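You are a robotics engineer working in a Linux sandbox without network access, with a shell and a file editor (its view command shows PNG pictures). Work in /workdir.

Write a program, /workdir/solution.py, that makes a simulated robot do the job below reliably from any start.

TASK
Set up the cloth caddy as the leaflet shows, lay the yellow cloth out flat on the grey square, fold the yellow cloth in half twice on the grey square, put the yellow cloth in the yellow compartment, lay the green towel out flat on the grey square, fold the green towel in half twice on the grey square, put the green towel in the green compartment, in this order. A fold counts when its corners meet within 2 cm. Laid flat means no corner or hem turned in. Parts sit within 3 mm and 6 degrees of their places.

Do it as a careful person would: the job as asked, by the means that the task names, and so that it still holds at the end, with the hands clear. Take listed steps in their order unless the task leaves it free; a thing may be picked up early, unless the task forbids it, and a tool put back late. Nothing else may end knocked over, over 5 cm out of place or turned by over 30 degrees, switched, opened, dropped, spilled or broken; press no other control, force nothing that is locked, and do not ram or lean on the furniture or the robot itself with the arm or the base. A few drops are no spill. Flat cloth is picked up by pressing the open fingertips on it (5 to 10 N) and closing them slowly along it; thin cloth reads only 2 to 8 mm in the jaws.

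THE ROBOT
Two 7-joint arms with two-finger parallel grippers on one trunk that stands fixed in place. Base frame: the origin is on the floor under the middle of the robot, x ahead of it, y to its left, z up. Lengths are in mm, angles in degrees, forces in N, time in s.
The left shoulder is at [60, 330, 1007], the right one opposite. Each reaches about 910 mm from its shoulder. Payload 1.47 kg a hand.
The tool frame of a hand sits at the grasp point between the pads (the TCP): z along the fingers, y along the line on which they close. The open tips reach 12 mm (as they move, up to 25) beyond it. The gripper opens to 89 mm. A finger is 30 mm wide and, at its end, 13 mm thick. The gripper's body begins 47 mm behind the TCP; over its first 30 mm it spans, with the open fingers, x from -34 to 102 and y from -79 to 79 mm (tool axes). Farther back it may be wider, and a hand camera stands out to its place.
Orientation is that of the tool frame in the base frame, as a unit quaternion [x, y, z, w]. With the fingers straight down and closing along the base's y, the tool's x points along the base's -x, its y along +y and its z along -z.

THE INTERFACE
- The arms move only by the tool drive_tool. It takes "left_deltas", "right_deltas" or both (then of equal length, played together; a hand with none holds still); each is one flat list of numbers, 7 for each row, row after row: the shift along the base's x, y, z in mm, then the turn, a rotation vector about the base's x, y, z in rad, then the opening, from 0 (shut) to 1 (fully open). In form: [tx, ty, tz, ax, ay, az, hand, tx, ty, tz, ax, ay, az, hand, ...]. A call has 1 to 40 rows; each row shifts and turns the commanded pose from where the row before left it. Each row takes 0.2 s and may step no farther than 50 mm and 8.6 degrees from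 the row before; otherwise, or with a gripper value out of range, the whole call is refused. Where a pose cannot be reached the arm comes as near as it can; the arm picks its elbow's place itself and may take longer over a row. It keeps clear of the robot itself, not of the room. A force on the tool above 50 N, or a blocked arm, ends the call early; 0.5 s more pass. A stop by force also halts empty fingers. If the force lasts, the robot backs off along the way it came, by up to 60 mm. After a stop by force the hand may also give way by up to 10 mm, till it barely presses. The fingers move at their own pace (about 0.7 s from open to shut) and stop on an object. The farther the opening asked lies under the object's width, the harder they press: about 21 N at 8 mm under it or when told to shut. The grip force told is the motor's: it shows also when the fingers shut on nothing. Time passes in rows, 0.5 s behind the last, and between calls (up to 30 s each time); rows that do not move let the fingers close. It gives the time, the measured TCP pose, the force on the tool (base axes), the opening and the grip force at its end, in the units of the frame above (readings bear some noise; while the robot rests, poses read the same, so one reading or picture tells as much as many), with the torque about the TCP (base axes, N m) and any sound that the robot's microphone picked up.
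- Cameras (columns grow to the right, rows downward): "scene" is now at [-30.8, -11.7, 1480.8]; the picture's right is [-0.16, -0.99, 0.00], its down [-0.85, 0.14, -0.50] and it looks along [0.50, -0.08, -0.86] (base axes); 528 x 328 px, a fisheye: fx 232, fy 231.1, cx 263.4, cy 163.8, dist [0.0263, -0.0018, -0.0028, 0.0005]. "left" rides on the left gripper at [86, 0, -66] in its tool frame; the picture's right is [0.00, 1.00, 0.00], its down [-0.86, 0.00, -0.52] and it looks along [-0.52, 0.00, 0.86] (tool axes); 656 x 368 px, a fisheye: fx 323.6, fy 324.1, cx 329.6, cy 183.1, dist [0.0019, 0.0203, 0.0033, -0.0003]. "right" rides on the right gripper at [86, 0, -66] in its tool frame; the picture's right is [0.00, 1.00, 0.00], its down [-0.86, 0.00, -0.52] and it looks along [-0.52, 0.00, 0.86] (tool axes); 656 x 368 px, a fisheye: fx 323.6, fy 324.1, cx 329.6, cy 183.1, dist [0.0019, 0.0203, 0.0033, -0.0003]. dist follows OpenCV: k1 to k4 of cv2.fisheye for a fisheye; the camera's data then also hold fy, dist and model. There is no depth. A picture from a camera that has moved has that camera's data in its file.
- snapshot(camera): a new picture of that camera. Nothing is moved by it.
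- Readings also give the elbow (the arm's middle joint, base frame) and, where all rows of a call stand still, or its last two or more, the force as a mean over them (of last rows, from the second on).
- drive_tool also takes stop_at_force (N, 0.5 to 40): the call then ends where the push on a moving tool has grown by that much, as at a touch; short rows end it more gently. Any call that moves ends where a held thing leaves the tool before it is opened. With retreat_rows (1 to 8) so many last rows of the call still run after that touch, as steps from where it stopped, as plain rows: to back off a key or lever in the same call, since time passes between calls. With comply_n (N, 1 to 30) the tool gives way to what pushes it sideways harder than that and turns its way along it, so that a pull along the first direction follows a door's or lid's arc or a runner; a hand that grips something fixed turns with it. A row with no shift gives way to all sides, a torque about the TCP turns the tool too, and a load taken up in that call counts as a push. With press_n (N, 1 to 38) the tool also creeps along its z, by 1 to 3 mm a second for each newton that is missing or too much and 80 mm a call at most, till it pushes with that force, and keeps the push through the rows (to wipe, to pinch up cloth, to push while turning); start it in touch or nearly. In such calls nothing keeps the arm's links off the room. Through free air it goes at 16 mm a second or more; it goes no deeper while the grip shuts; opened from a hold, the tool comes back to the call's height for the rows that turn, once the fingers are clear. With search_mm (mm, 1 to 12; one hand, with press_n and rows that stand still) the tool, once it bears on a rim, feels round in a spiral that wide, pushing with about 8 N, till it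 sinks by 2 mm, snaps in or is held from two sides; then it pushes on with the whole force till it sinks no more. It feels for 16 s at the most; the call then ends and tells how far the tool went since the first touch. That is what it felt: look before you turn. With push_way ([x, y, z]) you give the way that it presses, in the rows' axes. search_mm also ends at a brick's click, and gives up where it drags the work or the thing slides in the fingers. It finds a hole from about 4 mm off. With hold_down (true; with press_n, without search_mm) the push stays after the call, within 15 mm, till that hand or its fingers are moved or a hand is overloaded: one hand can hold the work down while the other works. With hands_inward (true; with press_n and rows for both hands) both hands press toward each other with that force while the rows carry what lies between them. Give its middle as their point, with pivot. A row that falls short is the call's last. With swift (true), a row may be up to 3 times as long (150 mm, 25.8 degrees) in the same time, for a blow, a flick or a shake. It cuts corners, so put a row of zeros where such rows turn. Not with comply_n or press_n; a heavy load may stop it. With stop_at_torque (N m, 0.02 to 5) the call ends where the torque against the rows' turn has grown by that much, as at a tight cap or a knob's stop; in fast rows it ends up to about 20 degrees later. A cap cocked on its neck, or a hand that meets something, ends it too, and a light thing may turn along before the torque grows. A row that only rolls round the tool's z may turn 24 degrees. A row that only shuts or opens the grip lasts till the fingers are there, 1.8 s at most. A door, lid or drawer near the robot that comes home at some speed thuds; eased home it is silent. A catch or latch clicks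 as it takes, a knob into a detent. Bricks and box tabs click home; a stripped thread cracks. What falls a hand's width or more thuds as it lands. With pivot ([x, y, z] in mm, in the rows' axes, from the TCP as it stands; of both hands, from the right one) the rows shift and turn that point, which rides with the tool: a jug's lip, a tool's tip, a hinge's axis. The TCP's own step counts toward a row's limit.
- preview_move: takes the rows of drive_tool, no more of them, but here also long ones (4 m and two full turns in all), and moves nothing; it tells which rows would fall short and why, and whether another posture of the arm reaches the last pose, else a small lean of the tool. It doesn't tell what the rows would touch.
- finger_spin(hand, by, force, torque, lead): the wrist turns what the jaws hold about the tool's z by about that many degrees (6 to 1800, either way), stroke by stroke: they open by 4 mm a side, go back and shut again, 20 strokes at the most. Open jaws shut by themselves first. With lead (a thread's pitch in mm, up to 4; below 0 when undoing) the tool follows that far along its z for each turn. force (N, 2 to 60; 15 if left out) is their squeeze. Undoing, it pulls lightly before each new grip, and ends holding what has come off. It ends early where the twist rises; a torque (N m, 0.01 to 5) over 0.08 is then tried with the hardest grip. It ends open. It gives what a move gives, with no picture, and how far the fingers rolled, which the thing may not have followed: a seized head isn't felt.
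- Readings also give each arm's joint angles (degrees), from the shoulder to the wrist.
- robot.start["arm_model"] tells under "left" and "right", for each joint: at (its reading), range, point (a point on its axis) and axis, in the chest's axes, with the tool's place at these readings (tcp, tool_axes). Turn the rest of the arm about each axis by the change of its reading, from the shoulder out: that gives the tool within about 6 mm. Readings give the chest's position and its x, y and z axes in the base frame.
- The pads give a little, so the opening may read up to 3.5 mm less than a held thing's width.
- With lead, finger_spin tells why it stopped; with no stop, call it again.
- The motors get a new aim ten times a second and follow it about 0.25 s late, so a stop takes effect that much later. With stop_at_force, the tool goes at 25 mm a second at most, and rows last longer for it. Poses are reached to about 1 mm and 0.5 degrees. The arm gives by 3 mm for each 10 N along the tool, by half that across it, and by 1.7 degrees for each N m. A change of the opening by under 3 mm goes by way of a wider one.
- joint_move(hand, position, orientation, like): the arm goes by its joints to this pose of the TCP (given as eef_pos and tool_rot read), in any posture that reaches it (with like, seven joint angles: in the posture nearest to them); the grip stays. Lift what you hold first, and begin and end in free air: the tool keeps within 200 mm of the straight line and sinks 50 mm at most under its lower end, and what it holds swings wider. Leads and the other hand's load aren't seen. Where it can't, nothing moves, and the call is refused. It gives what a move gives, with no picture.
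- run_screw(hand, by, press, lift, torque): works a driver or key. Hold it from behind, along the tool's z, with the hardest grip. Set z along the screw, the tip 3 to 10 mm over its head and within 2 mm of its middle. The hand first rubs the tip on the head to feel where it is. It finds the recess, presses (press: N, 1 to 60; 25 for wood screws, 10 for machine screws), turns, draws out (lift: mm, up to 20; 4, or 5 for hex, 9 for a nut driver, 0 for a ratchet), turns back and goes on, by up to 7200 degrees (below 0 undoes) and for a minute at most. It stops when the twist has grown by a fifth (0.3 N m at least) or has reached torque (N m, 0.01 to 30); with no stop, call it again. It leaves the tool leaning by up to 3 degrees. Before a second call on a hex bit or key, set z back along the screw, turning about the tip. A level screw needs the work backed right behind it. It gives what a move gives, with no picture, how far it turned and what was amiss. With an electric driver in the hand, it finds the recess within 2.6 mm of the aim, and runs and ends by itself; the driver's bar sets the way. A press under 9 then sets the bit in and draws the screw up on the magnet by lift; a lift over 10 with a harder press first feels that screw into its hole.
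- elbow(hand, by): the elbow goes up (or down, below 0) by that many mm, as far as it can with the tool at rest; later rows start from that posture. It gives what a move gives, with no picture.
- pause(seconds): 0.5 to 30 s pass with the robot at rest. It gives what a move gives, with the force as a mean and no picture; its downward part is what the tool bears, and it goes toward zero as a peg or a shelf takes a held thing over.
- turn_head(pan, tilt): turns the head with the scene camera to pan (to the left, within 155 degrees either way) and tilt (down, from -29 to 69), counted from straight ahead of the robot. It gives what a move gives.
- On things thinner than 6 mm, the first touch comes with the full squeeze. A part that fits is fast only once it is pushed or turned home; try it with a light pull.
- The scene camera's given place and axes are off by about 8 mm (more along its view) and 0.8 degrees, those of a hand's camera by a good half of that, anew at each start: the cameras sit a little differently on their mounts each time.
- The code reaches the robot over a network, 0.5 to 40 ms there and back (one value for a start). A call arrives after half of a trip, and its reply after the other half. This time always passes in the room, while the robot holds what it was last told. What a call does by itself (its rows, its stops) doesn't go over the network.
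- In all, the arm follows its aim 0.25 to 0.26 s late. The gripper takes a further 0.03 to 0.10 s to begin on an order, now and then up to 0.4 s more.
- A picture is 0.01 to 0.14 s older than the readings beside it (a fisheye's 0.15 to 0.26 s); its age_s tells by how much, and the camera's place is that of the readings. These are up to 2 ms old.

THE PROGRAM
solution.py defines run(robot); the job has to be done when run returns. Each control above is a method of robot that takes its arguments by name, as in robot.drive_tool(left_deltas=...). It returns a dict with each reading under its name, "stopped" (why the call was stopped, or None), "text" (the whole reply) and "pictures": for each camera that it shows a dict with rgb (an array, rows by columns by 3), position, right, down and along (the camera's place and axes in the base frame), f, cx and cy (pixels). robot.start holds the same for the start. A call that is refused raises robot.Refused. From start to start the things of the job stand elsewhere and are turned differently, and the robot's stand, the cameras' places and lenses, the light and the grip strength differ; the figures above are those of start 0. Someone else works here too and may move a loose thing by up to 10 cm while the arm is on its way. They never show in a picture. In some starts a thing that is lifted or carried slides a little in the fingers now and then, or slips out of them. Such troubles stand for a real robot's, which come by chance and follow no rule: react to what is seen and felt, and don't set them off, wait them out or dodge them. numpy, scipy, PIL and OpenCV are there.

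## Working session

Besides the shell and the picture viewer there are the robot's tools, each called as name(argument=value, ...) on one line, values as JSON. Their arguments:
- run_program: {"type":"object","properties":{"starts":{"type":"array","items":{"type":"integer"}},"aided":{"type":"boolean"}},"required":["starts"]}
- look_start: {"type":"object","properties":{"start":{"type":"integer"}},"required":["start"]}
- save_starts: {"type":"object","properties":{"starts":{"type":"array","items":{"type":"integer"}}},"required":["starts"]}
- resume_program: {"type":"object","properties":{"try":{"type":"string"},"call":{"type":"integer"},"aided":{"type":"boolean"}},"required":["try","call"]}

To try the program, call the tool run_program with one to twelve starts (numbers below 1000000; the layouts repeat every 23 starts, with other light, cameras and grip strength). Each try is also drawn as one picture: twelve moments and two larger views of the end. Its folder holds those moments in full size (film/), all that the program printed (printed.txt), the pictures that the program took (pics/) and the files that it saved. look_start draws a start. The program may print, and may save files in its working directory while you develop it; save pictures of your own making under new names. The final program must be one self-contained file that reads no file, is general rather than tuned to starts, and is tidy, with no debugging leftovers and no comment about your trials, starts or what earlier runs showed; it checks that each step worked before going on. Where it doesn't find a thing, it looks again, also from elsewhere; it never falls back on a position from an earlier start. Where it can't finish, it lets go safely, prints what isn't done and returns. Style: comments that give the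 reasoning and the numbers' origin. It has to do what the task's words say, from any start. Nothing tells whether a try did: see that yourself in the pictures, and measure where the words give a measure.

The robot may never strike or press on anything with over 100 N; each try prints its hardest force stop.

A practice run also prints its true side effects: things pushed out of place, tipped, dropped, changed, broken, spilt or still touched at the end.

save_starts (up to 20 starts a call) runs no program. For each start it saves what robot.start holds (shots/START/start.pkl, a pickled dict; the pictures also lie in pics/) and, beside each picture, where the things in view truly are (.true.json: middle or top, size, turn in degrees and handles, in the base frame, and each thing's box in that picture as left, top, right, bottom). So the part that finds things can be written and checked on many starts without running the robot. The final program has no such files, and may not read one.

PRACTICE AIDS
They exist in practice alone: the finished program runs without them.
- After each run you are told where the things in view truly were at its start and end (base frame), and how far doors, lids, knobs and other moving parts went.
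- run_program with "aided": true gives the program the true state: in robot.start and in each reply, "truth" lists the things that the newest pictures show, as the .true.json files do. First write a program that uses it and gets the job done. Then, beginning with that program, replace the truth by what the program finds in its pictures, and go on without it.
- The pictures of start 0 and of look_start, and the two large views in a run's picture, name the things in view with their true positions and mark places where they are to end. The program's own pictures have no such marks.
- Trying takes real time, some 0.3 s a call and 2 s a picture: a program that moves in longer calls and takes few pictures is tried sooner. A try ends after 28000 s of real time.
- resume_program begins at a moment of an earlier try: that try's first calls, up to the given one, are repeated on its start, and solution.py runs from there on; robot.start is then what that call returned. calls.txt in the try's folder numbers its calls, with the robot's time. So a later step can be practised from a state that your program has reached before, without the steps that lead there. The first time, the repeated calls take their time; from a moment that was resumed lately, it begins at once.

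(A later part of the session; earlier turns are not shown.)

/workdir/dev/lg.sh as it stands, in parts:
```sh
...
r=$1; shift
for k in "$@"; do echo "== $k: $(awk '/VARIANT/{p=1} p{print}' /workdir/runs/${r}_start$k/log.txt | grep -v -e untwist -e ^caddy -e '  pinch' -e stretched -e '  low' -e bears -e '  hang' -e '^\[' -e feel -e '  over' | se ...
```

run_program(starts=[124,125,126,127,128,129,130,131,132,133,134,135])

```text
start 124: the program ran to its end; ended at 392 s after 232 calls; force stops 1, the hardest at 50 N; side effects: cc duster on the floor; picture: runs/032_start124/film.png
truly, at the start (base frame, mm): divider middle [689.0, -580.0, 770.0], turned -16.0 degrees; yellow marker peg middle [627.0, -502.0, 761.0], turned 3.0 degrees; green marker peg middle [596.0, -656.0, 761.0], turned 7.0 degrees; yellow cloth middle [510.0, 189.0, 757.0]; grey square top [605.0, -55.0, 740.0], turned -90.0 degrees; yellow compartment top [526.0, -350.0, 744.0], turned -90.0 degrees; green towel middle [804.0, 281.0, 759.0]; green compartment top [714.0, -350.0, 744.0], turned -90.0 degrees; marker holder middle [525.0, -530.0, 749.0], turned -90.0 degrees
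truly, at the end (base frame, mm): divider middle [689.0, -580.0, 770.0], turned -16.0 degrees; yellow marker peg middle [627.0, -502.0, 761.0], turned 3.0 degrees; green marker peg middle [596.0, -656.0, 761.0], turned 7.0 degrees; yellow cloth middle [351.0, 571.0, 15.0]; grey square top [605.0, -55.0, 740.0], turned -90.0 degrees; yellow compartment top [526.0, -350.0, 744.0], turned -90.0 degrees; green towel middle [549.0, -8.0, 753.0]; green compartment top [714.0, -350.0, 744.0], turned -90.0 degrees; marker holder middle [525.0, -530.0, 749.0], turned -90.0 degrees; cloth caddy middle [620.0, -363.0, 762.0], turned -90.0 degrees; slotted rest middle [689.0, -580.0, 748.0], turned -16.0 degrees; leaflet middle [929.0, -129.0, 873.0], turned -88.0 degrees

start 125: the program ran to its end; ended at 386 s after 223 calls; force stops 0; side effects: none; picture: runs/032_start125/film.png
truly, at the start (base frame, mm): divider middle [727.0, -517.0, 770.0], turned 10.0 degrees; yellow marker peg middle [438.0, -609.0, 761.0], turned 63.0 degrees; green marker peg middle [572.0, -627.0, 761.0], turned 49.0 degrees; yellow cloth middle [558.0, 264.0, 755.0]; grey square top [605.0, -55.0, 740.0], turned -90.0 degrees; yellow compartment top [526.0, -350.0, 744.0], turned -90.0 degrees; green towel middle [789.0, 248.0, 757.0]; green compartment top [714.0, -350.0, 744.0], turned -90.0 degrees; marker holder middle [525.0, -530.0, 749.0], turned -90.0 degrees
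truly, at the end (base frame, mm): divider middle [727.0, -517.0, 770.0], turned 10.0 degrees; yellow marker peg middle [438.0, -609.0, 761.0], turned 63.0 degrees; green marker peg middle [572.0, -627.0, 761.0], turned 49.0 degrees; yellow cloth middle [470.0, 503.0, 761.0]; grey square top [605.0, -55.0, 740.0], turned -90.0 degrees; yellow compartment top [526.0, -350.0, 744.0], turned -90.0 degrees; green towel middle [547.0, 6.0, 751.0]; green compartment top [714.0, -350.0, 744.0], turned -90.0 degrees

start 126: the program ran to its end; ended at 373 s after 227 calls; force stops 2, the hardest at 50 N; side effects: none; picture: runs/032_start126/film.png
truly, at the start (base frame, mm): divider middle [692.0, -579.0, 770.0], turned 14.0 degrees; yellow marker peg middle [484.0, -670.0, 761.0], turned -122.0 degrees; green marker peg middle [580.0, -684.0, 761.0], turned -147.0 degrees; yellow cloth middle [537.0, 225.0, 757.0]; grey square top [605.0, -105.0, 740.0], turned -90.0 degrees; yellow compartment top [526.0, -400.0, 744.0], turned -90.0 degrees; green towel middle [754.0, 216.0, 758.0]; green compartment top [714.0, -400.0, 744.0], turned -90.0 degrees; marker holder middle [525.0, -580.0, 749.0], turned -90.0 degrees
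truly, at the end (base frame, mm): divider middle [692.0, -579.0, 770.0], turned 14.0 degrees; yellow marker peg middle [484.0, -670.0, 761.0], turned -122.0 degrees; green marker peg middle [580.0, -684.0, 761.0], turned -147.0 degrees; yellow cloth middle [471.0, 461.0, 763.0]; grey square top [605.0, -105.0, 740.0], turned -90.0 degrees; yellow compartment top [526.0, -400.0, 744.0], turned -90.0 degrees; green towel middle [554.0, -46.0, 753.0]; green compartment top [714.0, -400.0, 744.0], turned -90.0 degrees; cloth caddy middle [620.0, -413.0, 762.0], turned -90.0 degrees; marker holder middle [525.0, -580.0, 749.0], turned -90.0 degrees; leaflet middle [937.0, -186.0, 873.0], turned -86.0 degrees; slotted rest middle [692.0, -579.0, 748.0], turned 14.0 degrees

start 127: the program ran to its end; ended at 373 s after 203 calls; force stops 0; side effects: none; picture: runs/032_start127/film.png
truly, at the start (base frame, mm): divider middle [689.0, -578.0, 770.0], turned 22.0 degrees; yellow marker peg middle [672.0, -680.0, 761.0], turned -18.0 degrees; green marker peg middle [443.0, -687.0, 761.0], turned -9.0 degrees; yellow cloth middle [517.0, 227.0, 758.0]; grey square top [605.0, -105.0, 740.0], turned -90.0 degrees; yellow compartment top [526.0, -400.0, 744.0], turned -90.0 degrees; green towel middle [783.0, 244.0, 757.0]; green compartment top [714.0, -400.0, 744.0], turned -90.0 degrees; cloth caddy middle [620.0, -413.0, 762.0], turned -90.0 degrees; marker holder middle [525.0, -580.0, 749.0], turned -90.0 degrees; slotted rest middle [689.0, -578.0, 748.0], turned 22.0 degrees
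truly, at the end (base frame, mm): divider middle [689.0, -578.0, 770.0], turned 22.0 degrees; yellow marker peg middle [672.0, -680.0, 761.0], turned -18.0 degrees; green marker peg middle [443.0, -687.0, 761.0], turned -9.0 degrees; yellow cloth middle [460.0, 454.0, 762.0]; grey square top [605.0, -105.0, 740.0], turned -90.0 degrees; yellow compartment top [526.0, -400.0, 744.0], turned -90.0 degrees; green towel middle [535.0, -198.0, 757.0]; green compartment top [714.0, -400.0, 744.0], turned -90.0 degrees; cloth caddy middle [620.0, -413.0, 762.0], turned -90.0 degrees

start 128: the program ran to its end; ended at 389 s after 196 calls; force stops 0; side effects: none; picture: runs/032_start128/film.png
truly, at the start (base frame, mm): divider middle [713.0, -573.0, 770.0], turned -13.0 degrees; yellow marker peg middle [518.0, -596.0, 761.0], turned -78.0 degrees; green marker peg middle [495.0, -646.0, 761.0], turned -156.0 degrees; yellow cloth middle [514.0, 198.0, 756.0]; grey square top [605.0, -55.0, 740.0], turned -90.0 degrees; yellow compartment top [526.0, -350.0, 744.0], turned -90.0 degrees; green towel middle [725.0, 200.0, 759.0]; green compartment top [714.0, -350.0, 744.0], turned -90.0 degrees; cloth caddy middle [620.0, -363.0, 762.0], turned -90.0 degrees; marker holder middle [525.0, -530.0, 749.0], turned -90.0 degrees
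truly, at the end (base frame, mm): divider middle [713.0, -573.0, 770.0], turned -13.0 degrees; yellow marker peg middle [518.0, -596.0, 761.0], turned -78.0 degrees; green marker peg middle [495.0, -646.0, 761.0], turned -156.0 degrees; yellow cloth middle [455.0, 492.0, 748.0]; grey square top [605.0, -55.0, 740.0], turned -90.0 degrees; yellow compartment top [526.0, -350.0, 744.0], turned -90.0 degrees; green towel middle [624.0, -35.0, 747.0]; green compartment top [714.0, -350.0, 744.0], turned -90.0 degrees; cloth caddy middle [620.0, -363.0, 762.0], turned -90.0 degrees

start 129: the program ran to its end; ended at 384 s after 225 calls; force stops 0; side effects: cc duster on the floor; picture: runs/032_start129/film.png
truly, at the start (base frame, mm): divider middle [706.0, -513.0, 770.0], turned 1.0 degrees; yellow marker peg middle [438.0, -621.0, 761.0], turned 113.0 degrees; green marker peg middle [658.0, -603.0, 761.0], turned 148.0 degrees; yellow cloth middle [521.0, 224.0, 755.0]; grey square top [605.0, -55.0, 740.0], turned -90.0 degrees; yellow compartment top [526.0, -350.0, 744.0], turned -90.0 degrees; green towel middle [791.0, 263.0, 761.0]; green compartment top [714.0, -350.0, 744.0], turned -90.0 degrees; marker holder middle [525.0, -530.0, 749.0], turned -90.0 degrees
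truly, at the end (base frame, mm): divider middle [706.0, -513.0, 770.0], turned 1.0 degrees; yellow marker peg middle [438.0, -621.0, 761.0], turned 113.0 degrees; green marker peg middle [658.0, -603.0, 761.0], turned 148.0 degrees; yellow cloth middle [473.0, 607.0, 6.0]; grey square top [605.0, -55.0, 740.0], turned -90.0 degrees; yellow compartment top [526.0, -350.0, 744.0], turned -90.0 degrees; green towel middle [562.0, -4.0, 753.0]; green compartment top [714.0, -350.0, 744.0], turned -90.0 degrees; marker holder middle [525.0, -530.0, 749.0], turned -90.0 degrees; cloth caddy middle [620.0, -363.0, 762.0], turned -90.0 degrees; slotted rest middle [706.0, -513.0, 748.0], turned 1.0 degrees; leaflet middle [942.0, -123.0, 873.0], turned -94.0 degrees

start 130: the program ran to its end; ended at 380 s after 223 calls; force stops 0; side effects: none; picture: runs/032_start130/film.png
truly, at the start (base frame, mm): divider middle [680.0, -446.0, 770.0], turned -6.0 degrees; yellow marker peg middle [539.0, -537.0, 761.0], turned -168.0 degrees; green marker peg middle [458.0, -406.0, 751.0], turned 28.0 degrees; yellow cloth middle [540.0, 296.0, 756.0]; grey square top [605.0, 45.0, 740.0], turned -90.0 degrees; yellow compartment top [526.0, -250.0, 744.0], turned -90.0 degrees; green towel middle [791.0, 350.0, 759.0]; green compartment top [714.0, -250.0, 744.0], turned -90.0 degrees; marker holder middle [480.0, -465.0, 749.0], turned -69.0 degrees
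truly, at the end (base frame, mm): divider middle [680.0, -446.0, 770.0], turned -6.0 degrees; yellow marker peg middle [539.0, -537.0, 761.0], turned -168.0 degrees; green marker peg middle [458.0, -406.0, 751.0], turned 28.0 degrees; yellow cloth middle [469.0, 606.0, 765.0]; grey square top [605.0, 45.0, 740.0], turned -90.0 degrees; yellow compartment top [526.0, -250.0, 744.0], turned -90.0 degrees; green towel middle [557.0, 98.0, 754.0]; green compartment top [714.0, -250.0, 744.0], turned -90.0 degrees; marker holder middle [480.0, -465.0, 749.0], turned -69.0 degrees; cloth caddy middle [620.0, -263.0, 762.0], turned -90.0 degrees; slotted rest middle [680.0, -446.0, 748.0], turned -6.0 degrees

start 131: the program ran to its end; ended at 376 s after 194 calls; force stops 0; side effects: none; picture: runs/032_start131/film.png
truly, at the start (base frame, mm): divider middle [684.0, -427.0, 770.0], turned -26.0 degrees; yellow marker peg middle [521.0, -526.0, 761.0], turned -6.0 degrees; green marker peg middle [577.0, -564.0, 761.0], turned -50.0 degrees; yellow cloth middle [541.0, 349.0, 756.0]; grey square top [605.0, 45.0, 740.0], turned -90.0 degrees; yellow compartment top [526.0, -250.0, 744.0], turned -90.0 degrees; green towel middle [797.0, 365.0, 758.0]; green compartment top [714.0, -250.0, 744.0], turned -90.0 degrees; cloth caddy middle [620.0, -263.0, 762.0], turned -90.0 degrees; marker holder middle [525.0, -430.0, 749.0], turned -90.0 degrees
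truly, at the end (base frame, mm): divider middle [684.0, -427.0, 770.0], turned -26.0 degrees; yellow marker peg middle [521.0, -526.0, 761.0], turned -6.0 degrees; green marker peg middle [577.0, -564.0, 761.0], turned -50.0 degrees; yellow cloth middle [456.0, 606.0, 755.0]; grey square top [605.0, 45.0, 740.0], turned -90.0 degrees; yellow compartment top [526.0, -250.0, 744.0], turned -90.0 degrees; green towel middle [606.0, 90.0, 749.0]; green compartment top [714.0, -250.0, 744.0], turned -90.0 degrees; marker holder middle [525.0, -430.0, 749.0], turned -90.0 degrees; cloth caddy middle [620.0, -263.0, 762.0], turned -90.0 degrees; slotted rest middle [684.0, -427.0, 748.0], turned -26.0 degrees

start 132: the program ran to its end; ended at 382 s after 212 calls; force stops 0; side effects: none; picture: runs/032_start132/film.png
truly, at the start (base frame, mm): divider middle [775.0, -439.0, 770.0], turned -23.0 degrees; yellow marker peg middle [654.0, -471.0, 761.0], turned -24.0 degrees; green marker peg middle [445.0, -446.0, 761.0], turned -18.0 degrees; yellow cloth middle [562.0, 306.0, 754.0]; grey square top [605.0, 45.0, 740.0], turned -90.0 degrees; yellow compartment top [526.0, -250.0, 744.0], turned -90.0 degrees; green towel middle [796.0, 359.0, 758.0]; green compartment top [714.0, -250.0, 744.0], turned -90.0 degrees; marker holder middle [525.0, -430.0, 749.0], turned -90.0 degrees
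truly, at the end (base frame, mm): divider middle [775.0, -439.0, 770.0], turned -23.0 degrees; yellow marker peg middle [654.0, -471.0, 761.0], turned -24.0 degrees; green marker peg middle [445.0, -446.0, 761.0], turned -18.0 degrees; yellow cloth middle [469.0, 607.0, 760.0]; grey square top [605.0, 45.0, 740.0], turned -90.0 degrees; yellow compartment top [526.0, -250.0, 744.0], turned -90.0 degrees; green towel middle [562.0, 97.0, 753.0]; green compartment top [714.0, -250.0, 744.0], turned -90.0 degrees; marker holder middle [525.0, -430.0, 749.0], turned -90.0 degrees; cloth caddy middle [620.0, -263.0, 762.0], turned -90.0 degrees; slotted rest middle [775.0, -439.0, 748.0], turned -23.0 degrees; leaflet middle [966.0, 36.0, 873.0], turned -88.0 degrees

start 133: the program ran to its end; ended at 382 s after 202 calls; force stops 0; side effects: none; picture: runs/032_start133/film.png
truly, at the start (base frame, mm): divider middle [711.0, -520.0, 770.0], turned 4.0 degrees; yellow marker peg middle [442.0, -525.0, 761.0], turned -62.0 degrees; green marker peg middle [527.0, -610.0, 761.0], turned 71.0 degrees; yellow cloth middle [567.0, 201.0, 758.0]; grey square top [605.0, -55.0, 740.0], turned -90.0 degrees; yellow compartment top [526.0, -350.0, 744.0], turned -90.0 degrees; green towel middle [792.0, 246.0, 758.0]; green compartment top [714.0, -350.0, 744.0], turned -90.0 degrees; marker holder middle [525.0, -530.0, 749.0], turned -90.0 degrees
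truly, at the end (base frame, mm): divider middle [711.0, -520.0, 770.0], turned 4.0 degrees; yellow marker peg middle [442.0, -525.0, 761.0], turned -62.0 degrees; green marker peg middle [527.0, -610.0, 761.0], turned 71.0 degrees; yellow cloth middle [477.0, 489.0, 766.0]; grey square top [605.0, -55.0, 740.0], turned -90.0 degrees; yellow compartment top [526.0, -350.0, 744.0], turned -90.0 degrees; green towel middle [532.0, -142.0, 758.0]; green compartment top [714.0, -350.0, 744.0], turned -90.0 degrees; cloth caddy middle [620.0, -363.0, 762.0], turned -90.0 degrees

start 134: the program ran to its end; ended at 384 s after 223 calls; force stops 0; side effects: none; picture: runs/032_start134/film.png
truly, at the start (base frame, mm): divider middle [726.0, -510.0, 770.0], turned 3.0 degrees; yellow marker peg middle [505.0, -599.0, 761.0], turned -5.0 degrees; green marker peg middle [682.0, -609.0, 761.0], turned 147.0 degrees; yellow cloth middle [535.0, 160.0, 759.0]; grey square top [605.0, -55.0, 740.0], turned -90.0 degrees; yellow compartment top [526.0, -350.0, 744.0], turned -90.0 degrees; green towel middle [789.0, 286.0, 759.0]; green compartment top [714.0, -350.0, 744.0], turned -90.0 degrees; marker holder middle [525.0, -530.0, 749.0], turned -90.0 degrees
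truly, at the end (base frame, mm): divider middle [726.0, -510.0, 770.0], turned 3.0 degrees; yellow marker peg middle [505.0, -599.0, 761.0], turned -5.0 degrees; green marker peg middle [682.0, -609.0, 761.0], turned 147.0 degrees; yellow cloth middle [467.0, 519.0, 753.0]; grey square top [605.0, -55.0, 740.0], turned -90.0 degrees; yellow compartment top [526.0, -350.0, 744.0], turned -90.0 degrees; green towel middle [559.0, -5.0, 753.0]; green compartment top [714.0, -350.0, 744.0], turned -90.0 degrees; marker holder middle [525.0, -530.0, 749.0], turned -90.0 degrees; cloth caddy middle [620.0, -363.0, 762.0], turned -90.0 degrees; slotted rest middle [726.0, -510.0, 748.0], turned 3.0 degrees

start 135: the program ran to its end; ended at 378 s after 217 calls; force stops 0; side effects: none; picture: runs/032_start135/film.png
truly, at the start (base frame, mm): divider middle [697.0, -438.0, 770.0], turned -24.0 degrees; yellow marker peg middle [745.0, -510.0, 761.0], turned 4.0 degrees; green marker peg middle [527.0, -477.0, 761.0], turned -56.0 degrees; yellow cloth middle [530.0, 332.0, 757.0]; grey square top [605.0, 45.0, 740.0], turned -90.0 degrees; yellow compartment top [526.0, -250.0, 744.0], turned -90.0 degrees; green towel middle [803.0, 393.0, 759.0]; green compartment top [714.0, -250.0, 744.0], turned -90.0 degrees; marker holder middle [525.0, -430.0, 749.0], turned -90.0 degrees
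truly, at the end (base frame, mm): divider middle [697.0, -438.0, 770.0], turned -24.0 degrees; green marker peg middle [527.0, -477.0, 761.0], turned -56.0 degrees; yellow cloth middle [482.0, 592.0, 759.0]; grey square top [605.0, 45.0, 740.0], turned -90.0 degrees; yellow compartment top [526.0, -250.0, 744.0], turned -90.0 degrees; green towel middle [555.0, 102.0, 753.0]; green compartment top [714.0, -250.0, 744.0], turned -90.0 degrees; marker holder middle [525.0, -430.0, 749.0], turned -90.0 degrees; cloth caddy middle [620.0, -263.0, 762.0], turned -90.0 degrees; slotted rest middle [697.0, -438.0, 748.0], turned -24.0 degrees
```

```bash
cd /workdir; grep -h PEEL runs/032_start*/log.txt | sort -k2,2 -k3,3n -k4,4n | awk '{k=$2" "$3" "$4; a[k]=a[k]"  "$6">"$7} END{for(k in a) print k": "a[k]}' | sort; for k in 124 126 128 130 132 134; do echo "== $k"; awk '/VARIANT/{p=1} p' runs/032_start$k/log.txt | grep -e TRIAL -e bears -e '  scoop' -e neat -e STOP -e lifted -e STEP -e FAILED| sed 's/; the commanded.*//; s/stopped in row.*limit//; s/(the readings.*//' | tr '\n' ' ' | sed 's/TRIAL/\nTRIAL/g; s/  */ /g'; echo; done; for k in 125 127 129 131 133 135; do echo "== $k"; awk '/HOOK/{p=1} p' runs/032_start$k/log.txt | cut -c1-160; done
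```

```text
pinch 39 3.5:   4.4>4.4  2.6>2.6  8.3>8.3
pinch 39 7:   4.1>4.1  2.5>2.5  2.9>2.9  4.4>4.4  4.4>4.4
pinch 46 3:   6.9>6.9  4.3>4.3  6.1>6.6  6.4>6.4
pinch 46 7:   7.4>7.4  8.6>8.6  8.9>8.9
pinch 54 2:   11.5>11.5  4.4>4.4  4.5>4.5  4.5>4.5
pinch 54 3.5:   8.2>8.2  5.1>5.1  8.3>8.3
sc1 46 5:   8.1>8.1  3.6>3.6  5.1>5.1  5.4>5.4
sc2 46 4:   4.9>4.9  4.8>4.8  8.0>8.0  8.3>8.3
== 124
 neat 2 [-1.2, -4.8] 0.97 0 bears 7.2 off 0.04 scoop 46 open 8.7 7.7 neat 4 [3.2, -5.7] 0.94 0 
TRIAL 11.5 60 22 stay 029fold2 bears 11.5 off -0.23 scoop 60 open 16.7 12.8 neat 4 [4.0, -6.5] 0.94 0 
TRIAL 9.5 47 24 stay 032after bears 9.5 off 0.19 scoop 47 open 16.7 14.7 neat 4 [4.1, -7.2] 0.95 0 
TRIAL 9.5 60 24 stay 035after bears 9.5 off 0.03 scoop 60 open 17.6 16.1 neat 4 [4.3, -7.4] 0.94 0 
TRIAL 11.5 47 22 stay 038after bears 11.5 off -0.02 scoop 47 open 18.8 15.3 neat 4 [3.4, -7.9] 0.95 0 
TRIAL 13.6 47 20 stay 041after bears 13.6 off -0.46 scoop 47 open 18.5 14.9 neat 4 [3.6, -8.1] 0.94 0 
TRIAL 11.5 47 22 stay 044after bears 11.5 off 0.29 scoop 47 open 18.2 14.8 neat 4 [2.4, -9.0] 0.95 0 
TRIAL 11.5 60 22 stay 047after bears 11.5 off -0.28 STOP 186 at 50 N scoop 60 open 25.9 14.7 neat 4 [3.7, -9.4] 0.95 0 
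TRIAL 13.6 47 20 stay 050after bears 13.6 off 0.18 scoop 47 open 15.7 13.7 neat 4 [3.5, -10.3] 0.95 0 
TRIAL 9.5 60 24 stay 053after bears 9.5 off 0.35 scoop 60 open 20.3 16.8 neat 4 [2.4, -12.6] 0.93 0 
TRIAL 9.5 47 24 lift 056after bears 9.5 off 0.32 scoop 47 open 15.1 14.1 lifted 14.1 neat 4 [1.1, -6.2] 0.97 0 
== 126
 neat 2 [-2.8, -3.4] 0.96 0 bears 7.2 off -0.08 scoop 46 open 10.6 9.2 neat 4 [6.3, -5.6] 0.93 7 
TRIAL 11.5 60 22 stay 031fold2 bears 11.5 off -0.38 STOP 126 at 50 N scoop 60 open 19.1 15.7 neat 4 [6.5, -0.8] 0.91 1 
TRIAL 9.5 47 24 stay 034after bears 9.5 off 0.42 scoop 47 open 17.6 13.7 neat 4 [7.3, -1.5] 0.9 5 
TRIAL 9.5 60 24 stay 037after bears 9.5 off 0.47 scoop 60 open 16.8 15.2 neat 4 [7.3, -6.8] 0.92 7 
TRIAL 11.5 47 22 stay 040after bears 11.5 off 0.41 scoop 47 open 15.9 13.1 neat 4 [6.5, -7.3] 0.93 3 
TRIAL 13.6 47 20 stay 043after bears 13.6 off -0.45 scoop 47 open 17.6 14.9 neat 4 [6.8, -6.7] 0.93 4 
TRIAL 11.5 47 22 stay 046after bears 11.5 off 0.47 scoop 47 open 18.7 13.4 neat 4 [6.0, -5.1] 0.93 2 
TRIAL 11.5 60 22 stay 049after bears 11.5 off 0.45 scoop 60 open 15.6 14.5 neat 4 [5.6, -4.9] 0.92 6 
TRIAL 13.6 47 20 stay 052after bears 13.6 off 0.44 scoop 47 open 14.8 14.1 neat 4 [6.2, -3.2] 0.92 2 
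TRIAL 9.5 60 24 lift 055after bears 9.5 off -0.03 STOP 214 at 50 N scoop 60 open 20.4 14.9 lifted 14.9 neat 4 [6.0, -3.2] 0.93 0 
== 128
 neat 2 [-4.5, -7.8] 0.97 0 
== 130
 neat 2 [-1.0, -5.3] 0.97 0 bears 7.2 off -0.08 scoop 46 open 10.9 10.4 neat 4 [-0.6, -7.4] 0.96 0 
TRIAL 11.5 60 22 stay 030fold2 bears 11.5 off -0.32 scoop 60 open 14.5 12.6 neat 4 [0.5, -8.1] 0.95 0 
TRIAL 9.5 60 24 stay 033after bears 9.5 off -0.1 scoop 60 open 16.0 13.3 neat 4 [-0.0, -9.8] 0.93 0 
TRIAL 13.6 47 20 stay 036after bears 13.6 off -0.49 scoop 47 open 13.6 10.5 neat 4 [1.0, -8.8] 0.92 0 
TRIAL 11.5 47 22 stay 039after bears 11.5 off -0.13 scoop 47 open 14.6 11.2 neat 4 [1.8, -8.5] 0.92 0 
TRIAL 9.5 47 24 stay 042after bears 9.5 off 0.13 scoop 47 open 15.0 10.9 neat 4 [2.5, -7.8] 0.93 0 
TRIAL 9.5 60 24 stay 045after bears 9.5 off 0.05 scoop 60 open 16.6 14.7 neat 4 [4.1, -8.8] 0.92 0 
TRIAL 11.5 60 22 stay 048after bears 11.5 off -0.24 scoop 60 open 17.2 15.0 neat 4 [3.1, -8.9] 0.92 0 
TRIAL 11.5 47 22 stay 051after bears 11.5 off -0.17 scoop 47 open 15.7 11.8 neat 4 [2.6, -9.5] 0.94 0 
TRIAL 9.5 47 24 lift 054after bears 9.5 off 0.38 scoop 47 open 17.7 13.2 lifted 12.2 neat 4 [1.2, -8.7] 0.95 0 
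== 132
 neat 2 [-3.8, -4.5] 0.98 0 bears 7.2 off -0.31 scoop 46 open 7.3 6.1 neat 4 [7.6, -9.7] 0.95 90 
TRIAL 11.5 60 22 stay 030fold2 bears 11.5 off -0.36 scoop 60 open 18.2 11.7 neat 4 [8.7, -11.7] 0.92 75 
TRIAL 9.5 60 24 stay 033after bears 9.5 off 0.34 scoop 60 open 17.4 13.0 neat 4 [7.9, -15.8] 0.91 101 
TRIAL 13.6 47 20 stay 036after bears 13.6 off -0.45 scoop 47 open 13.1 11.4 neat 4 [8.7, -12.6] 0.9 90 
TRIAL 11.5 47 22 stay 039after bears 11.5 off -0.33 scoop 47 open 14.2 12.8 neat 4 [9.1, -9.8] 0.89 88 
TRIAL 9.5 47 24 stay 042after bears 9.5 off 0.15 scoop 47 open 14.2 13.2 neat 4 [9.1, -9.5] 0.88 90 
TRIAL 9.5 60 24 stay 045after bears 9.5 off -0.04 scoop 60 open 18.2 15.3 neat 4 [10.1, -9.2] 0.88 90 
TRIAL 11.5 60 22 stay 048after bears 11.5 off -0.29 scoop 60 open 18.0 15.0 neat 4 [10.5, -9.4] 0.88 120 
TRIAL 11.5 47 22 lift 051after bears 11.5 off -0.31 scoop 47 open 14.4 12.8 lifted 12.4 neat 4 [10.5, 0.7] 0.86 49 
== 134
 neat 2 [-0.7, -3.9] 0.96 0 bears 7.2 off -0.04 scoop 46 open 12.7 11.0 neat 4 [6.6, -7.3] 0.92 0 
TRIAL 11.5 60 22 stay 030fold2 bears 11.5 off -0.37 scoop 60 open 16.2 12.9 neat 4 [7.1, -7.7] 0.9 0 
TRIAL 9.5 60 24 stay 033after bears 9.5 off 0.1 scoop 60 open 16.9 14.7 neat 4 [6.3, -7.7] 0.91 0 
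TRIAL 13.6 47 20 stay 036after bears 13.6 off 0.19 scoop 47 open 16.4 14.7 neat 4 [7.0, -8.2] 0.92 0 
TRIAL 11.5 47 22 stay 039after bears 11.5 off -0.23 scoop 47 open 15.5 12.0 neat 4 [7.6, -7.8] 0.91 0 
TRIAL 9.5 47 24 stay 042after bears 9.5 off 0.35 scoop 47 open 12.8 10.9 neat 4 [6.6, -7.8] 0.9 0 
TRIAL 9.5 60 24 stay 045after bears 9.5 off 0.06 scoop 60 open 16.2 14.8 neat 4 [7.4, -8.3] 0.91 0 
TRIAL 11.5 60 22 stay 048after bears 11.5 off -0.25 scoop 60 open 15.5 14.0 neat 4 [7.6, -9.1] 0.92 0 
TRIAL 11.5 47 22 stay 051after bears 11.5 off -0.23 scoop 47 open 13.4 12.8 neat 4 [7.8, -8.0] 0.91 0 
TRIAL 9.5 47 24 lift 054after bears 9.5 off 0.18 scoop 47 open 14.2 10.5 lifted 10.5 neat 4 [11.8, -1.8] 0.91 0 
== 125
== 127
HOOK right 355.8
  unhook right 0.0 8.6
look 040unhooked t 372.5 cover 0.27 centre [532.6, -195.4] sides [137.7, 137.7, 133.3, 132.2] fill 1.1 seams 1 oblong [148.7, 143.2, 168.9]
END 372.5
== 129
== 131
HOOK right 371.4
  unhook None 0.0 0.1
look 037unhooked t 376.2 cover 0.47 centre [606.1, 84.3] sides [119.1, 278.8, 126.7, 237.3] fill 1.14 seams 2418 oblong [280.5, 150.6, 137.5]
END 376.2
== 133
HOOK right 365.7
  unhook right 0.2 11.9
look 038unhooked t 382.5 cover 0.29 centre [527.4, -138.5] sides [109.1, 119.1, 139.3, 174.2] fill 1.25 seams 488 oblong [174.0, 150.0, 163.0]
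END 382.5
== 135
```

```bash
cd /workdir; for k in 125 129 135; do echo "== $k"; awk '/VARIANT/{p=1} p' runs/032_start$k/log.txt | grep -e TRIAL -e bears -e '  scoop' -e neat -e STOP -e lifted -e STEP -e FAILED| sed 's/; the commanded.*//; s/stopped in row.*limit//; s/(the readings.*//' | tr '\n' ' ' | sed 's/TRIAL/\nTRIAL/g; s/  */ /g'; echo; done; for k in 127 128 131 133; do echo == $k; awk '/VARIANT/{p=1} p' runs/032_start$k/log.txt | grep -v '  pinch' | cut -c1-130; done; python3 - <<'E'
import cv2,glob,numpy as np
fs=sorted(glob.glob('/workdir/runs/032_start*/peek*peel*.png'),key=lambda f:f.split('peel_')[1])
ims=[]
for f in fs:
    im=cv2.imread(f)[60:368,150:510]; im=cv2.resize(im,(280,240)); cv2.putText(im,f.split('start')[1][:3]+' '+f.split('peel_')[1][:-4],(3,14),0,0.5,(0,0,255),1); ims.append(im)
while len(ims)%7: ims.append(ims[0]*0)
cv2.imwrite('/workdir/dev/m.png',np.vstack([np.hstack(ims[i:i+7]) for i in range(0,len(ims),7)]))
E
```

```text
== 125
 STOP 83 stopped in row 3 (left hand): the held thing left the tool STOP 84 stopped in row 1 (left hand): the held thing left the tool FAILED the green cloth could not be laid flat 
== 129
 neat 2 [-2.6, -2.8] 0.97 0 bears 7.2 off -0.16 scoop 46 open 8.4 7.0 neat 4 [8.1, -5.9] 0.94 327 
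TRIAL 13.6 47 20 stay 033fold2 bears 13.6 off -0.52 scoop 47 open 15.1 10.9 neat 4 [7.3, -6.2] 0.94 69 
TRIAL 11.5 47 22 stay 036after bears 11.5 off 0.54 scoop 47 open 17.2 13.7 neat 4 [8.1, -7.3] 0.94 40 
TRIAL 11.5 60 22 stay 039after bears 11.5 off -0.46 scoop 60 open 16.8 15.6 neat 4 [8.6, -8.6] 0.92 48 
TRIAL 9.5 47 24 stay 042after bears 9.5 off 0.37 scoop 47 open 18.1 12.9 neat 4 [7.7, -6.8] 0.92 28 
TRIAL 9.5 60 24 stay 045after bears 9.5 off -0.11 scoop 60 open 17.0 13.6 neat 4 [8.5, -2.2] 0.92 38 
TRIAL 9.5 47 24 stay 048after bears 9.5 off 0.12 scoop 47 open 19.3 17.0 neat 4 [7.9, -2.0] 0.92 55 
TRIAL 13.6 47 20 lift 051after bears 13.6 off 0.67 scoop 47 open 18.1 14.8 lifted 14.4 neat 4 [8.8, 2.4] 0.91 87 
== 135
 neat 2 [-3.3, -3.0] 0.96 0 bears 7.2 off 0.25 scoop 46 open 11.5 10.7 neat 4 [-0.1, -7.5] 0.95 0 
TRIAL 11.5 60 22 stay 034fold2 bears 11.5 off 0.47 scoop 60 open 24.5 16.0 neat 4 [0.5, -10.2] 0.93 0 
TRIAL 9.5 60 24 stay 037after bears 9.5 off 0.43 scoop 60 open 18.9 16.7 neat 4 [0.6, -10.0] 0.93 0 
TRIAL 13.6 47 20 stay 040after bears 13.6 off 0.62 scoop 47 open 18.0 15.7 neat 4 [0.5, -9.3] 0.94 0 
TRIAL 11.5 47 22 stay 043after bears 11.5 off 0.34 scoop 47 open 18.8 16.5 neat 4 [-0.5, -8.2] 0.95 0 
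TRIAL 9.5 47 24 stay 046after bears 9.5 off 0.46 scoop 47 open 17.5 14.5 neat 4 [-0.3, -7.6] 0.95 0 
TRIAL 9.5 60 24 lift 049after bears 9.5 off 0.25 scoop 60 open 20.8 19.7 lifted 19.7 neat 4 [-0.0, -7.3] 0.96 0 
== 127
VARIANT B
   untwist left [-96.3, -31.8, 95.7, 108.5, 44.5, 37.4, -18.0] [-19.2, 6.6, 30.2, 111.2, -18.7, 29.5, 23.3]
look 017 t 96.8 cover 0.39 centre [796.4, 231.7] sides [190.6, 76.3, 234.6, 175.0] fill 1.15 seams 3840 oblong [229.8, 192.2, 49.3
  unhook None 0.0 0.0
look 020_d t 125.6 cover 0.52 centre [623.4, -53.8] sides [218.5, 251.2, 261.6, 157.0] fill 0.93 seams 1743 oblong [320.4, 215.6, 
  partner 022_p 8.55 268.67
  trail
  partner 023_p 5.09 368.43
  low 275.15
look 025_x t 178.2 cover 0.47 centre [522.6, -77.8] sides [335.5, 79.9, 259.8, 126.1] fill 1.25 seams 2455 oblong [344.9, 171.5, 9
  partner 027_p 6.21 184.72
  low 172.07
  way 1 stretched 170.31 6.5 6.4
look 029_s t 227.9 cover 0.89 centre [611.3, -96.5] sides [237.4, 270.5, 275.0, 252.1] fill 1.02 seams 264 oblong [278.9, 275.0, 8
  way -1 stretched 186.71 4.4 3.9
look 032_s t 263.5 cover 1.0 centre [590.1, -109.2] sides [275.2, 268.2, 271.0, 269.8] fill 1.03 seams 0 oblong [278.1, 277.1, 179
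FLAT green 263.5
  unmoved 0
  hang 4.5 4.2
   untwist right [-45.9, -33.9, 66.9, 122.9, 26.9, 45.7, 10.1] [-2.6, -12.0, 32.7, 123.7, -12.0, 42.1, 38.3]
look 034fold1 t 290.3 cover 0.51 centre [589.5, -85.0] sides [137.1, 274.3, 131.0, 276.6] fill 1.04 seams 0 oblong [279.2, 142.4, 
  neat 2 [-4.8, -4.1] 0.96 0
PEEL sc2 46 4 right 4.8 4.8 35
PEEL sc1 46 5 right 3.6 3.6 36
PEEL pinch 39 7 right 4.4 4.4 37
look 038after t 342.5 cover 0.5 centre [575.0, -95.6] sides [267.6, 137.0, 280.2, 121.6] fill 1.07 seams 373 oblong [282.4, 142.5,
HOOK right 355.8
  unhook right 0.0 8.6
look 040unhooked t 372.5 cover 0.27 centre [532.6, -195.4] sides [137.7, 137.7, 133.3, 132.2] fill 1.1 seams 1 oblong [148.7, 143.
END 372.5
== 128
VARIANT B
   untwist left [-97.0, -19.2, 105.4, 108.8, 18.9, 34.1, 1.8] [1.3, 6.3, 13.9, 109.0, -17.1, 34.0, 26.4]
look 017 t 104.2 cover 0.37 centre [739.1, 188.7] sides [181.8, 78.6, 233.1, 163.1] fill 1.18 seams 3610 oblong [227.9, 186.3, 51.
look 019_d t 127.5 cover 0.53 centre [620.1, -24.3] sides [271.6, 254.6, 312.2, 56.3] fill 1.0 seams 541 oblong [274.1, 264.9, 110
  low 172.12
  way 1 stretched 172.71 4.7 4.7
look 022_s t 171.5 cover 0.99 centre [609.5, -55.0] sides [269.2, 271.9, 270.0, 265.7] fill 1.03 seams 0 oblong [278.8, 276.5, 1.2
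FLAT green 171.5
  unmoved 0
  hang 4.6 4.4
look 024fold1 t 197.8 cover 0.5 centre [592.7, -32.5] sides [132.3, 277.3, 128.9, 270.3] fill 1.05 seams 0 oblong [279.5, 138.7, 1
  neat 2 [-4.5, -7.8] 0.97 0
PEEL pinch 39 7 right 4.4 4.4 25
PEEL pinch 46 7 right 8.9 8.9 26
PEEL pinch 39 3.5 right 2.6 2.6 27
look 028after t 251.5 cover 0.46 centre [611.1, -33.1] sides [230.3, 121.8, 274.2, 128.9] fill 1.11 seams 646 oblong [275.3, 152.0
PEEL pinch 54 3.5 right 5.1 5.1 29
PEEL sc2 46 4 right 8.3 8.3 30
PEEL sc1 46 5 right 5.1 5.1 31
look 032after t 311.3 cover 0.47 centre [611.3, -40.9] sides [120.9, 275.0, 127.2, 243.1] fill 1.11 seams 1023 oblong [275.9, 141.
PEEL pinch 54 2 right 4.5 4.5 33
PEEL pinch 46 3 right 6.4 6.4 34
PEEL pinch 46 3 right 6.1 6.6 35
look 036after t 367.3 cover 0.5 centre [622.8, -36.6] sides [115.5, 277.4, 126.6, 277.2] fill 1.12 seams 254 oblong [280.4, 139.9,
   SHORT 187 left [649.8, -2.5, 33.4] [229.2, 0.0, 0.0] [651.2, 2.2, 118.2] 0.63 [175.2, -78.7, -91.2, 59.9, -79.7, 94.4, 103.9]
   SHORT 188 left [649.8, -2.5, 14.4] [229.2, 0.0, 0.0] [649.0, -1.3, 94.6] 0.63 [174.6, -80.4, -92.4, 61.7, -80.5, 92.2, 104.9]
   SHORT 191 left [648.6, -0.8, 193.3] [228.7, 0.2, -0.2] [649.1, -0.1, 117.6] 0.11 [175.3, -79.4, -90.0, 60.1, -80.9, 95.0, 104.4
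HOOK left 382.2
  unhook None 0.0 0.0
   untwist left [96.2, -87.1, -52.6, 123.2, -64.7, 118.8, 57.0] [-10.9, -19.0, 0.1, 130.6, 0.1, 68.5, -1.0]
look 037unhooked t 389.3 cover 0.51 centre [623.2, -36.8] sides [117.2, 280.5, 128.3, 280.2] fill 1.12 seams 239 oblong [284.2, 14
END 389.3
== 131
VARIANT B
look 017 t 97.0 cover 0.36 centre [810.2, 353.7] sides [173.1, 85.2, 223.2, 166.6] fill 1.13 seams 4173 oblong [217.4, 184.2, 51.5
look 019_d t 118.4 cover 0.56 centre [626.1, 70.9] sides [268.6, 245.7, 327.0, 49.9] fill 1.11 seams 506 oblong [280.7, 255.4, 101
  low 176.79
  way 1 stretched 173.41 6.0 4.8
look 022_s t 165.5 cover 0.99 centre [608.4, 46.2] sides [269.1, 263.7, 271.4, 267.5] fill 1.05 seams 0 oblong [278.2, 276.9, 91.1
FLAT green 165.5
  unmoved 0
  hang 4.5 4.7
look 024fold1 t 191.5 cover 0.51 centre [593.9, 63.3] sides [134.4, 272.9, 133.9, 273.1] fill 1.04 seams 0 oblong [279.5, 141.7, 1
  neat 2 [-4.5, -4.8] 0.96 0
PEEL pinch 46 3 left 6.9 6.9 25
PEEL pinch 54 2 left 11.5 11.5 26
PEEL pinch 39 7 left 4.1 4.1 27
look 028after t 242.0 cover 0.48 centre [602.5, 76.9] sides [129.9, 276.4, 128.8, 252.0] fill 1.06 seams 678 oblong [278.5, 143.9,
PEEL sc1 46 5 left 8.1 8.1 29
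PEEL pinch 54 3.5 left 8.2 8.2 30
PEEL pinch 39 3.5 left 4.4 4.4 31
look 032after t 300.7 cover 0.48 centre [603.4, 83.6] sides [262.8, 119.7, 276.8, 127.5] fill 1.1 seams 914 oblong [278.7, 146.6, 
PEEL pinch 46 7 left 7.4 7.4 33
PEEL sc2 46 4 left 4.9 4.9 34
PEEL pinch 54 2 left 4.4 4.4 35
look 036after t 359.3 cover 0.46 centre [606.1, 84.0] sides [118.1, 276.3, 125.2, 234.5] fill 1.14 seams 2474 oblong [277.6, 148.8
   SHORT 186 right [639.4, 106.2, 33.4] [224.7, 0.0, 0.0] [593.1, -7.8, 140.4] 12.08 [7.2, 38.8, 32.9, 82.9, -22.1, 65.0, 11.1]
   SHORT 187 right [639.4, 106.2, 14.4] [224.7, 0.0, 0.0] [593.2, -6.9, 139.5] 12.09 [7.2, 38.9, 32.9, 82.9, -22.1, 64.8, 11.2]
HOOK right 371.4
  unhook None 0.0 0.1
look 037unhooked t 376.2 cover 0.47 centre [606.1, 84.3] sides [119.1, 278.8, 126.7, 237.3] fill 1.14 seams 2418 oblong [280.5, 15
END 376.2
== 133
VARIANT B
   untwist left [-106.2, -15.9, 110.3, 111.1, 19.8, 28.4, -4.6] [-25.1, 6.8, 34.6, 111.7, -18.5, 28.2, 22.1]
look 017 t 103.4 cover 0.38 centre [806.8, 234.6] sides [187.4, 81.9, 230.5, 166.3] fill 1.15 seams 3744 oblong [230.7, 187.0, 56.
look 019_d t 128.2 cover 0.59 centre [621.1, -20.2] sides [269.9, 256.9, 283.0, 99.3] fill 1.1 seams 1588 oblong [279.2, 271.8, 12
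  low 185.11
  way 1 stretched 186.14 4.8 4.7
look 022_s t 171.6 cover 0.99 centre [608.3, -61.5] sides [269.7, 269.0, 274.1, 267.5] fill 1.03 seams 0 oblong [280.8, 277.7, 2.2
FLAT green 171.6
  unmoved 0
  hang 4.4 4.5
look 024fold1 t 196.1 cover 0.51 centre [595.1, -33.8] sides [135.5, 278.5, 137.0, 275.3] fill 1.03 seams 0 oblong [281.0, 143.8, 
  neat 2 [-3.0, -2.7] 0.96 0
PEEL pinch 54 2 right 4.5 4.5 25
PEEL sc1 46 5 right 5.4 5.4 26
PEEL pinch 39 7 right 2.9 2.9 27
look 028after t 253.5 cover 0.48 centre [610.0, -35.3] sides [128.8, 279.2, 133.3, 240.5] fill 1.08 seams 980 oblong [281.5, 149.7
PEEL sc2 46 4 right 8.0 8.0 29
PEEL pinch 54 3.5 right 8.3 8.3 30
PEEL pinch 46 3 right 4.3 4.3 31
look 032after t 300.1 cover 0.47 centre [606.5, -27.9] sides [226.1, 126.7, 276.1, 137.8] fill 1.1 seams 1254 oblong [278.5, 153.2
PEEL pinch 46 7 right 8.6 8.6 33
PEEL pinch 39 3.5 right 8.3 8.3 34
PEEL pinch 39 7 right 2.5 2.5 35
look 036after t 353.6 cover 0.46 centre [620.2, -23.7] sides [222.3, 128.3, 273.8, 134.0] fill 1.09 seams 1504 oblong [275.6, 154.
HOOK right 365.7
  unhook right 0.2 11.9
look 038unhooked t 382.5 cover 0.29 centre [527.4, -138.5] sides [109.1, 119.1, 139.3, 174.2] fill 1.25 seams 488 oblong [174.0, 1
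END 382.5
```

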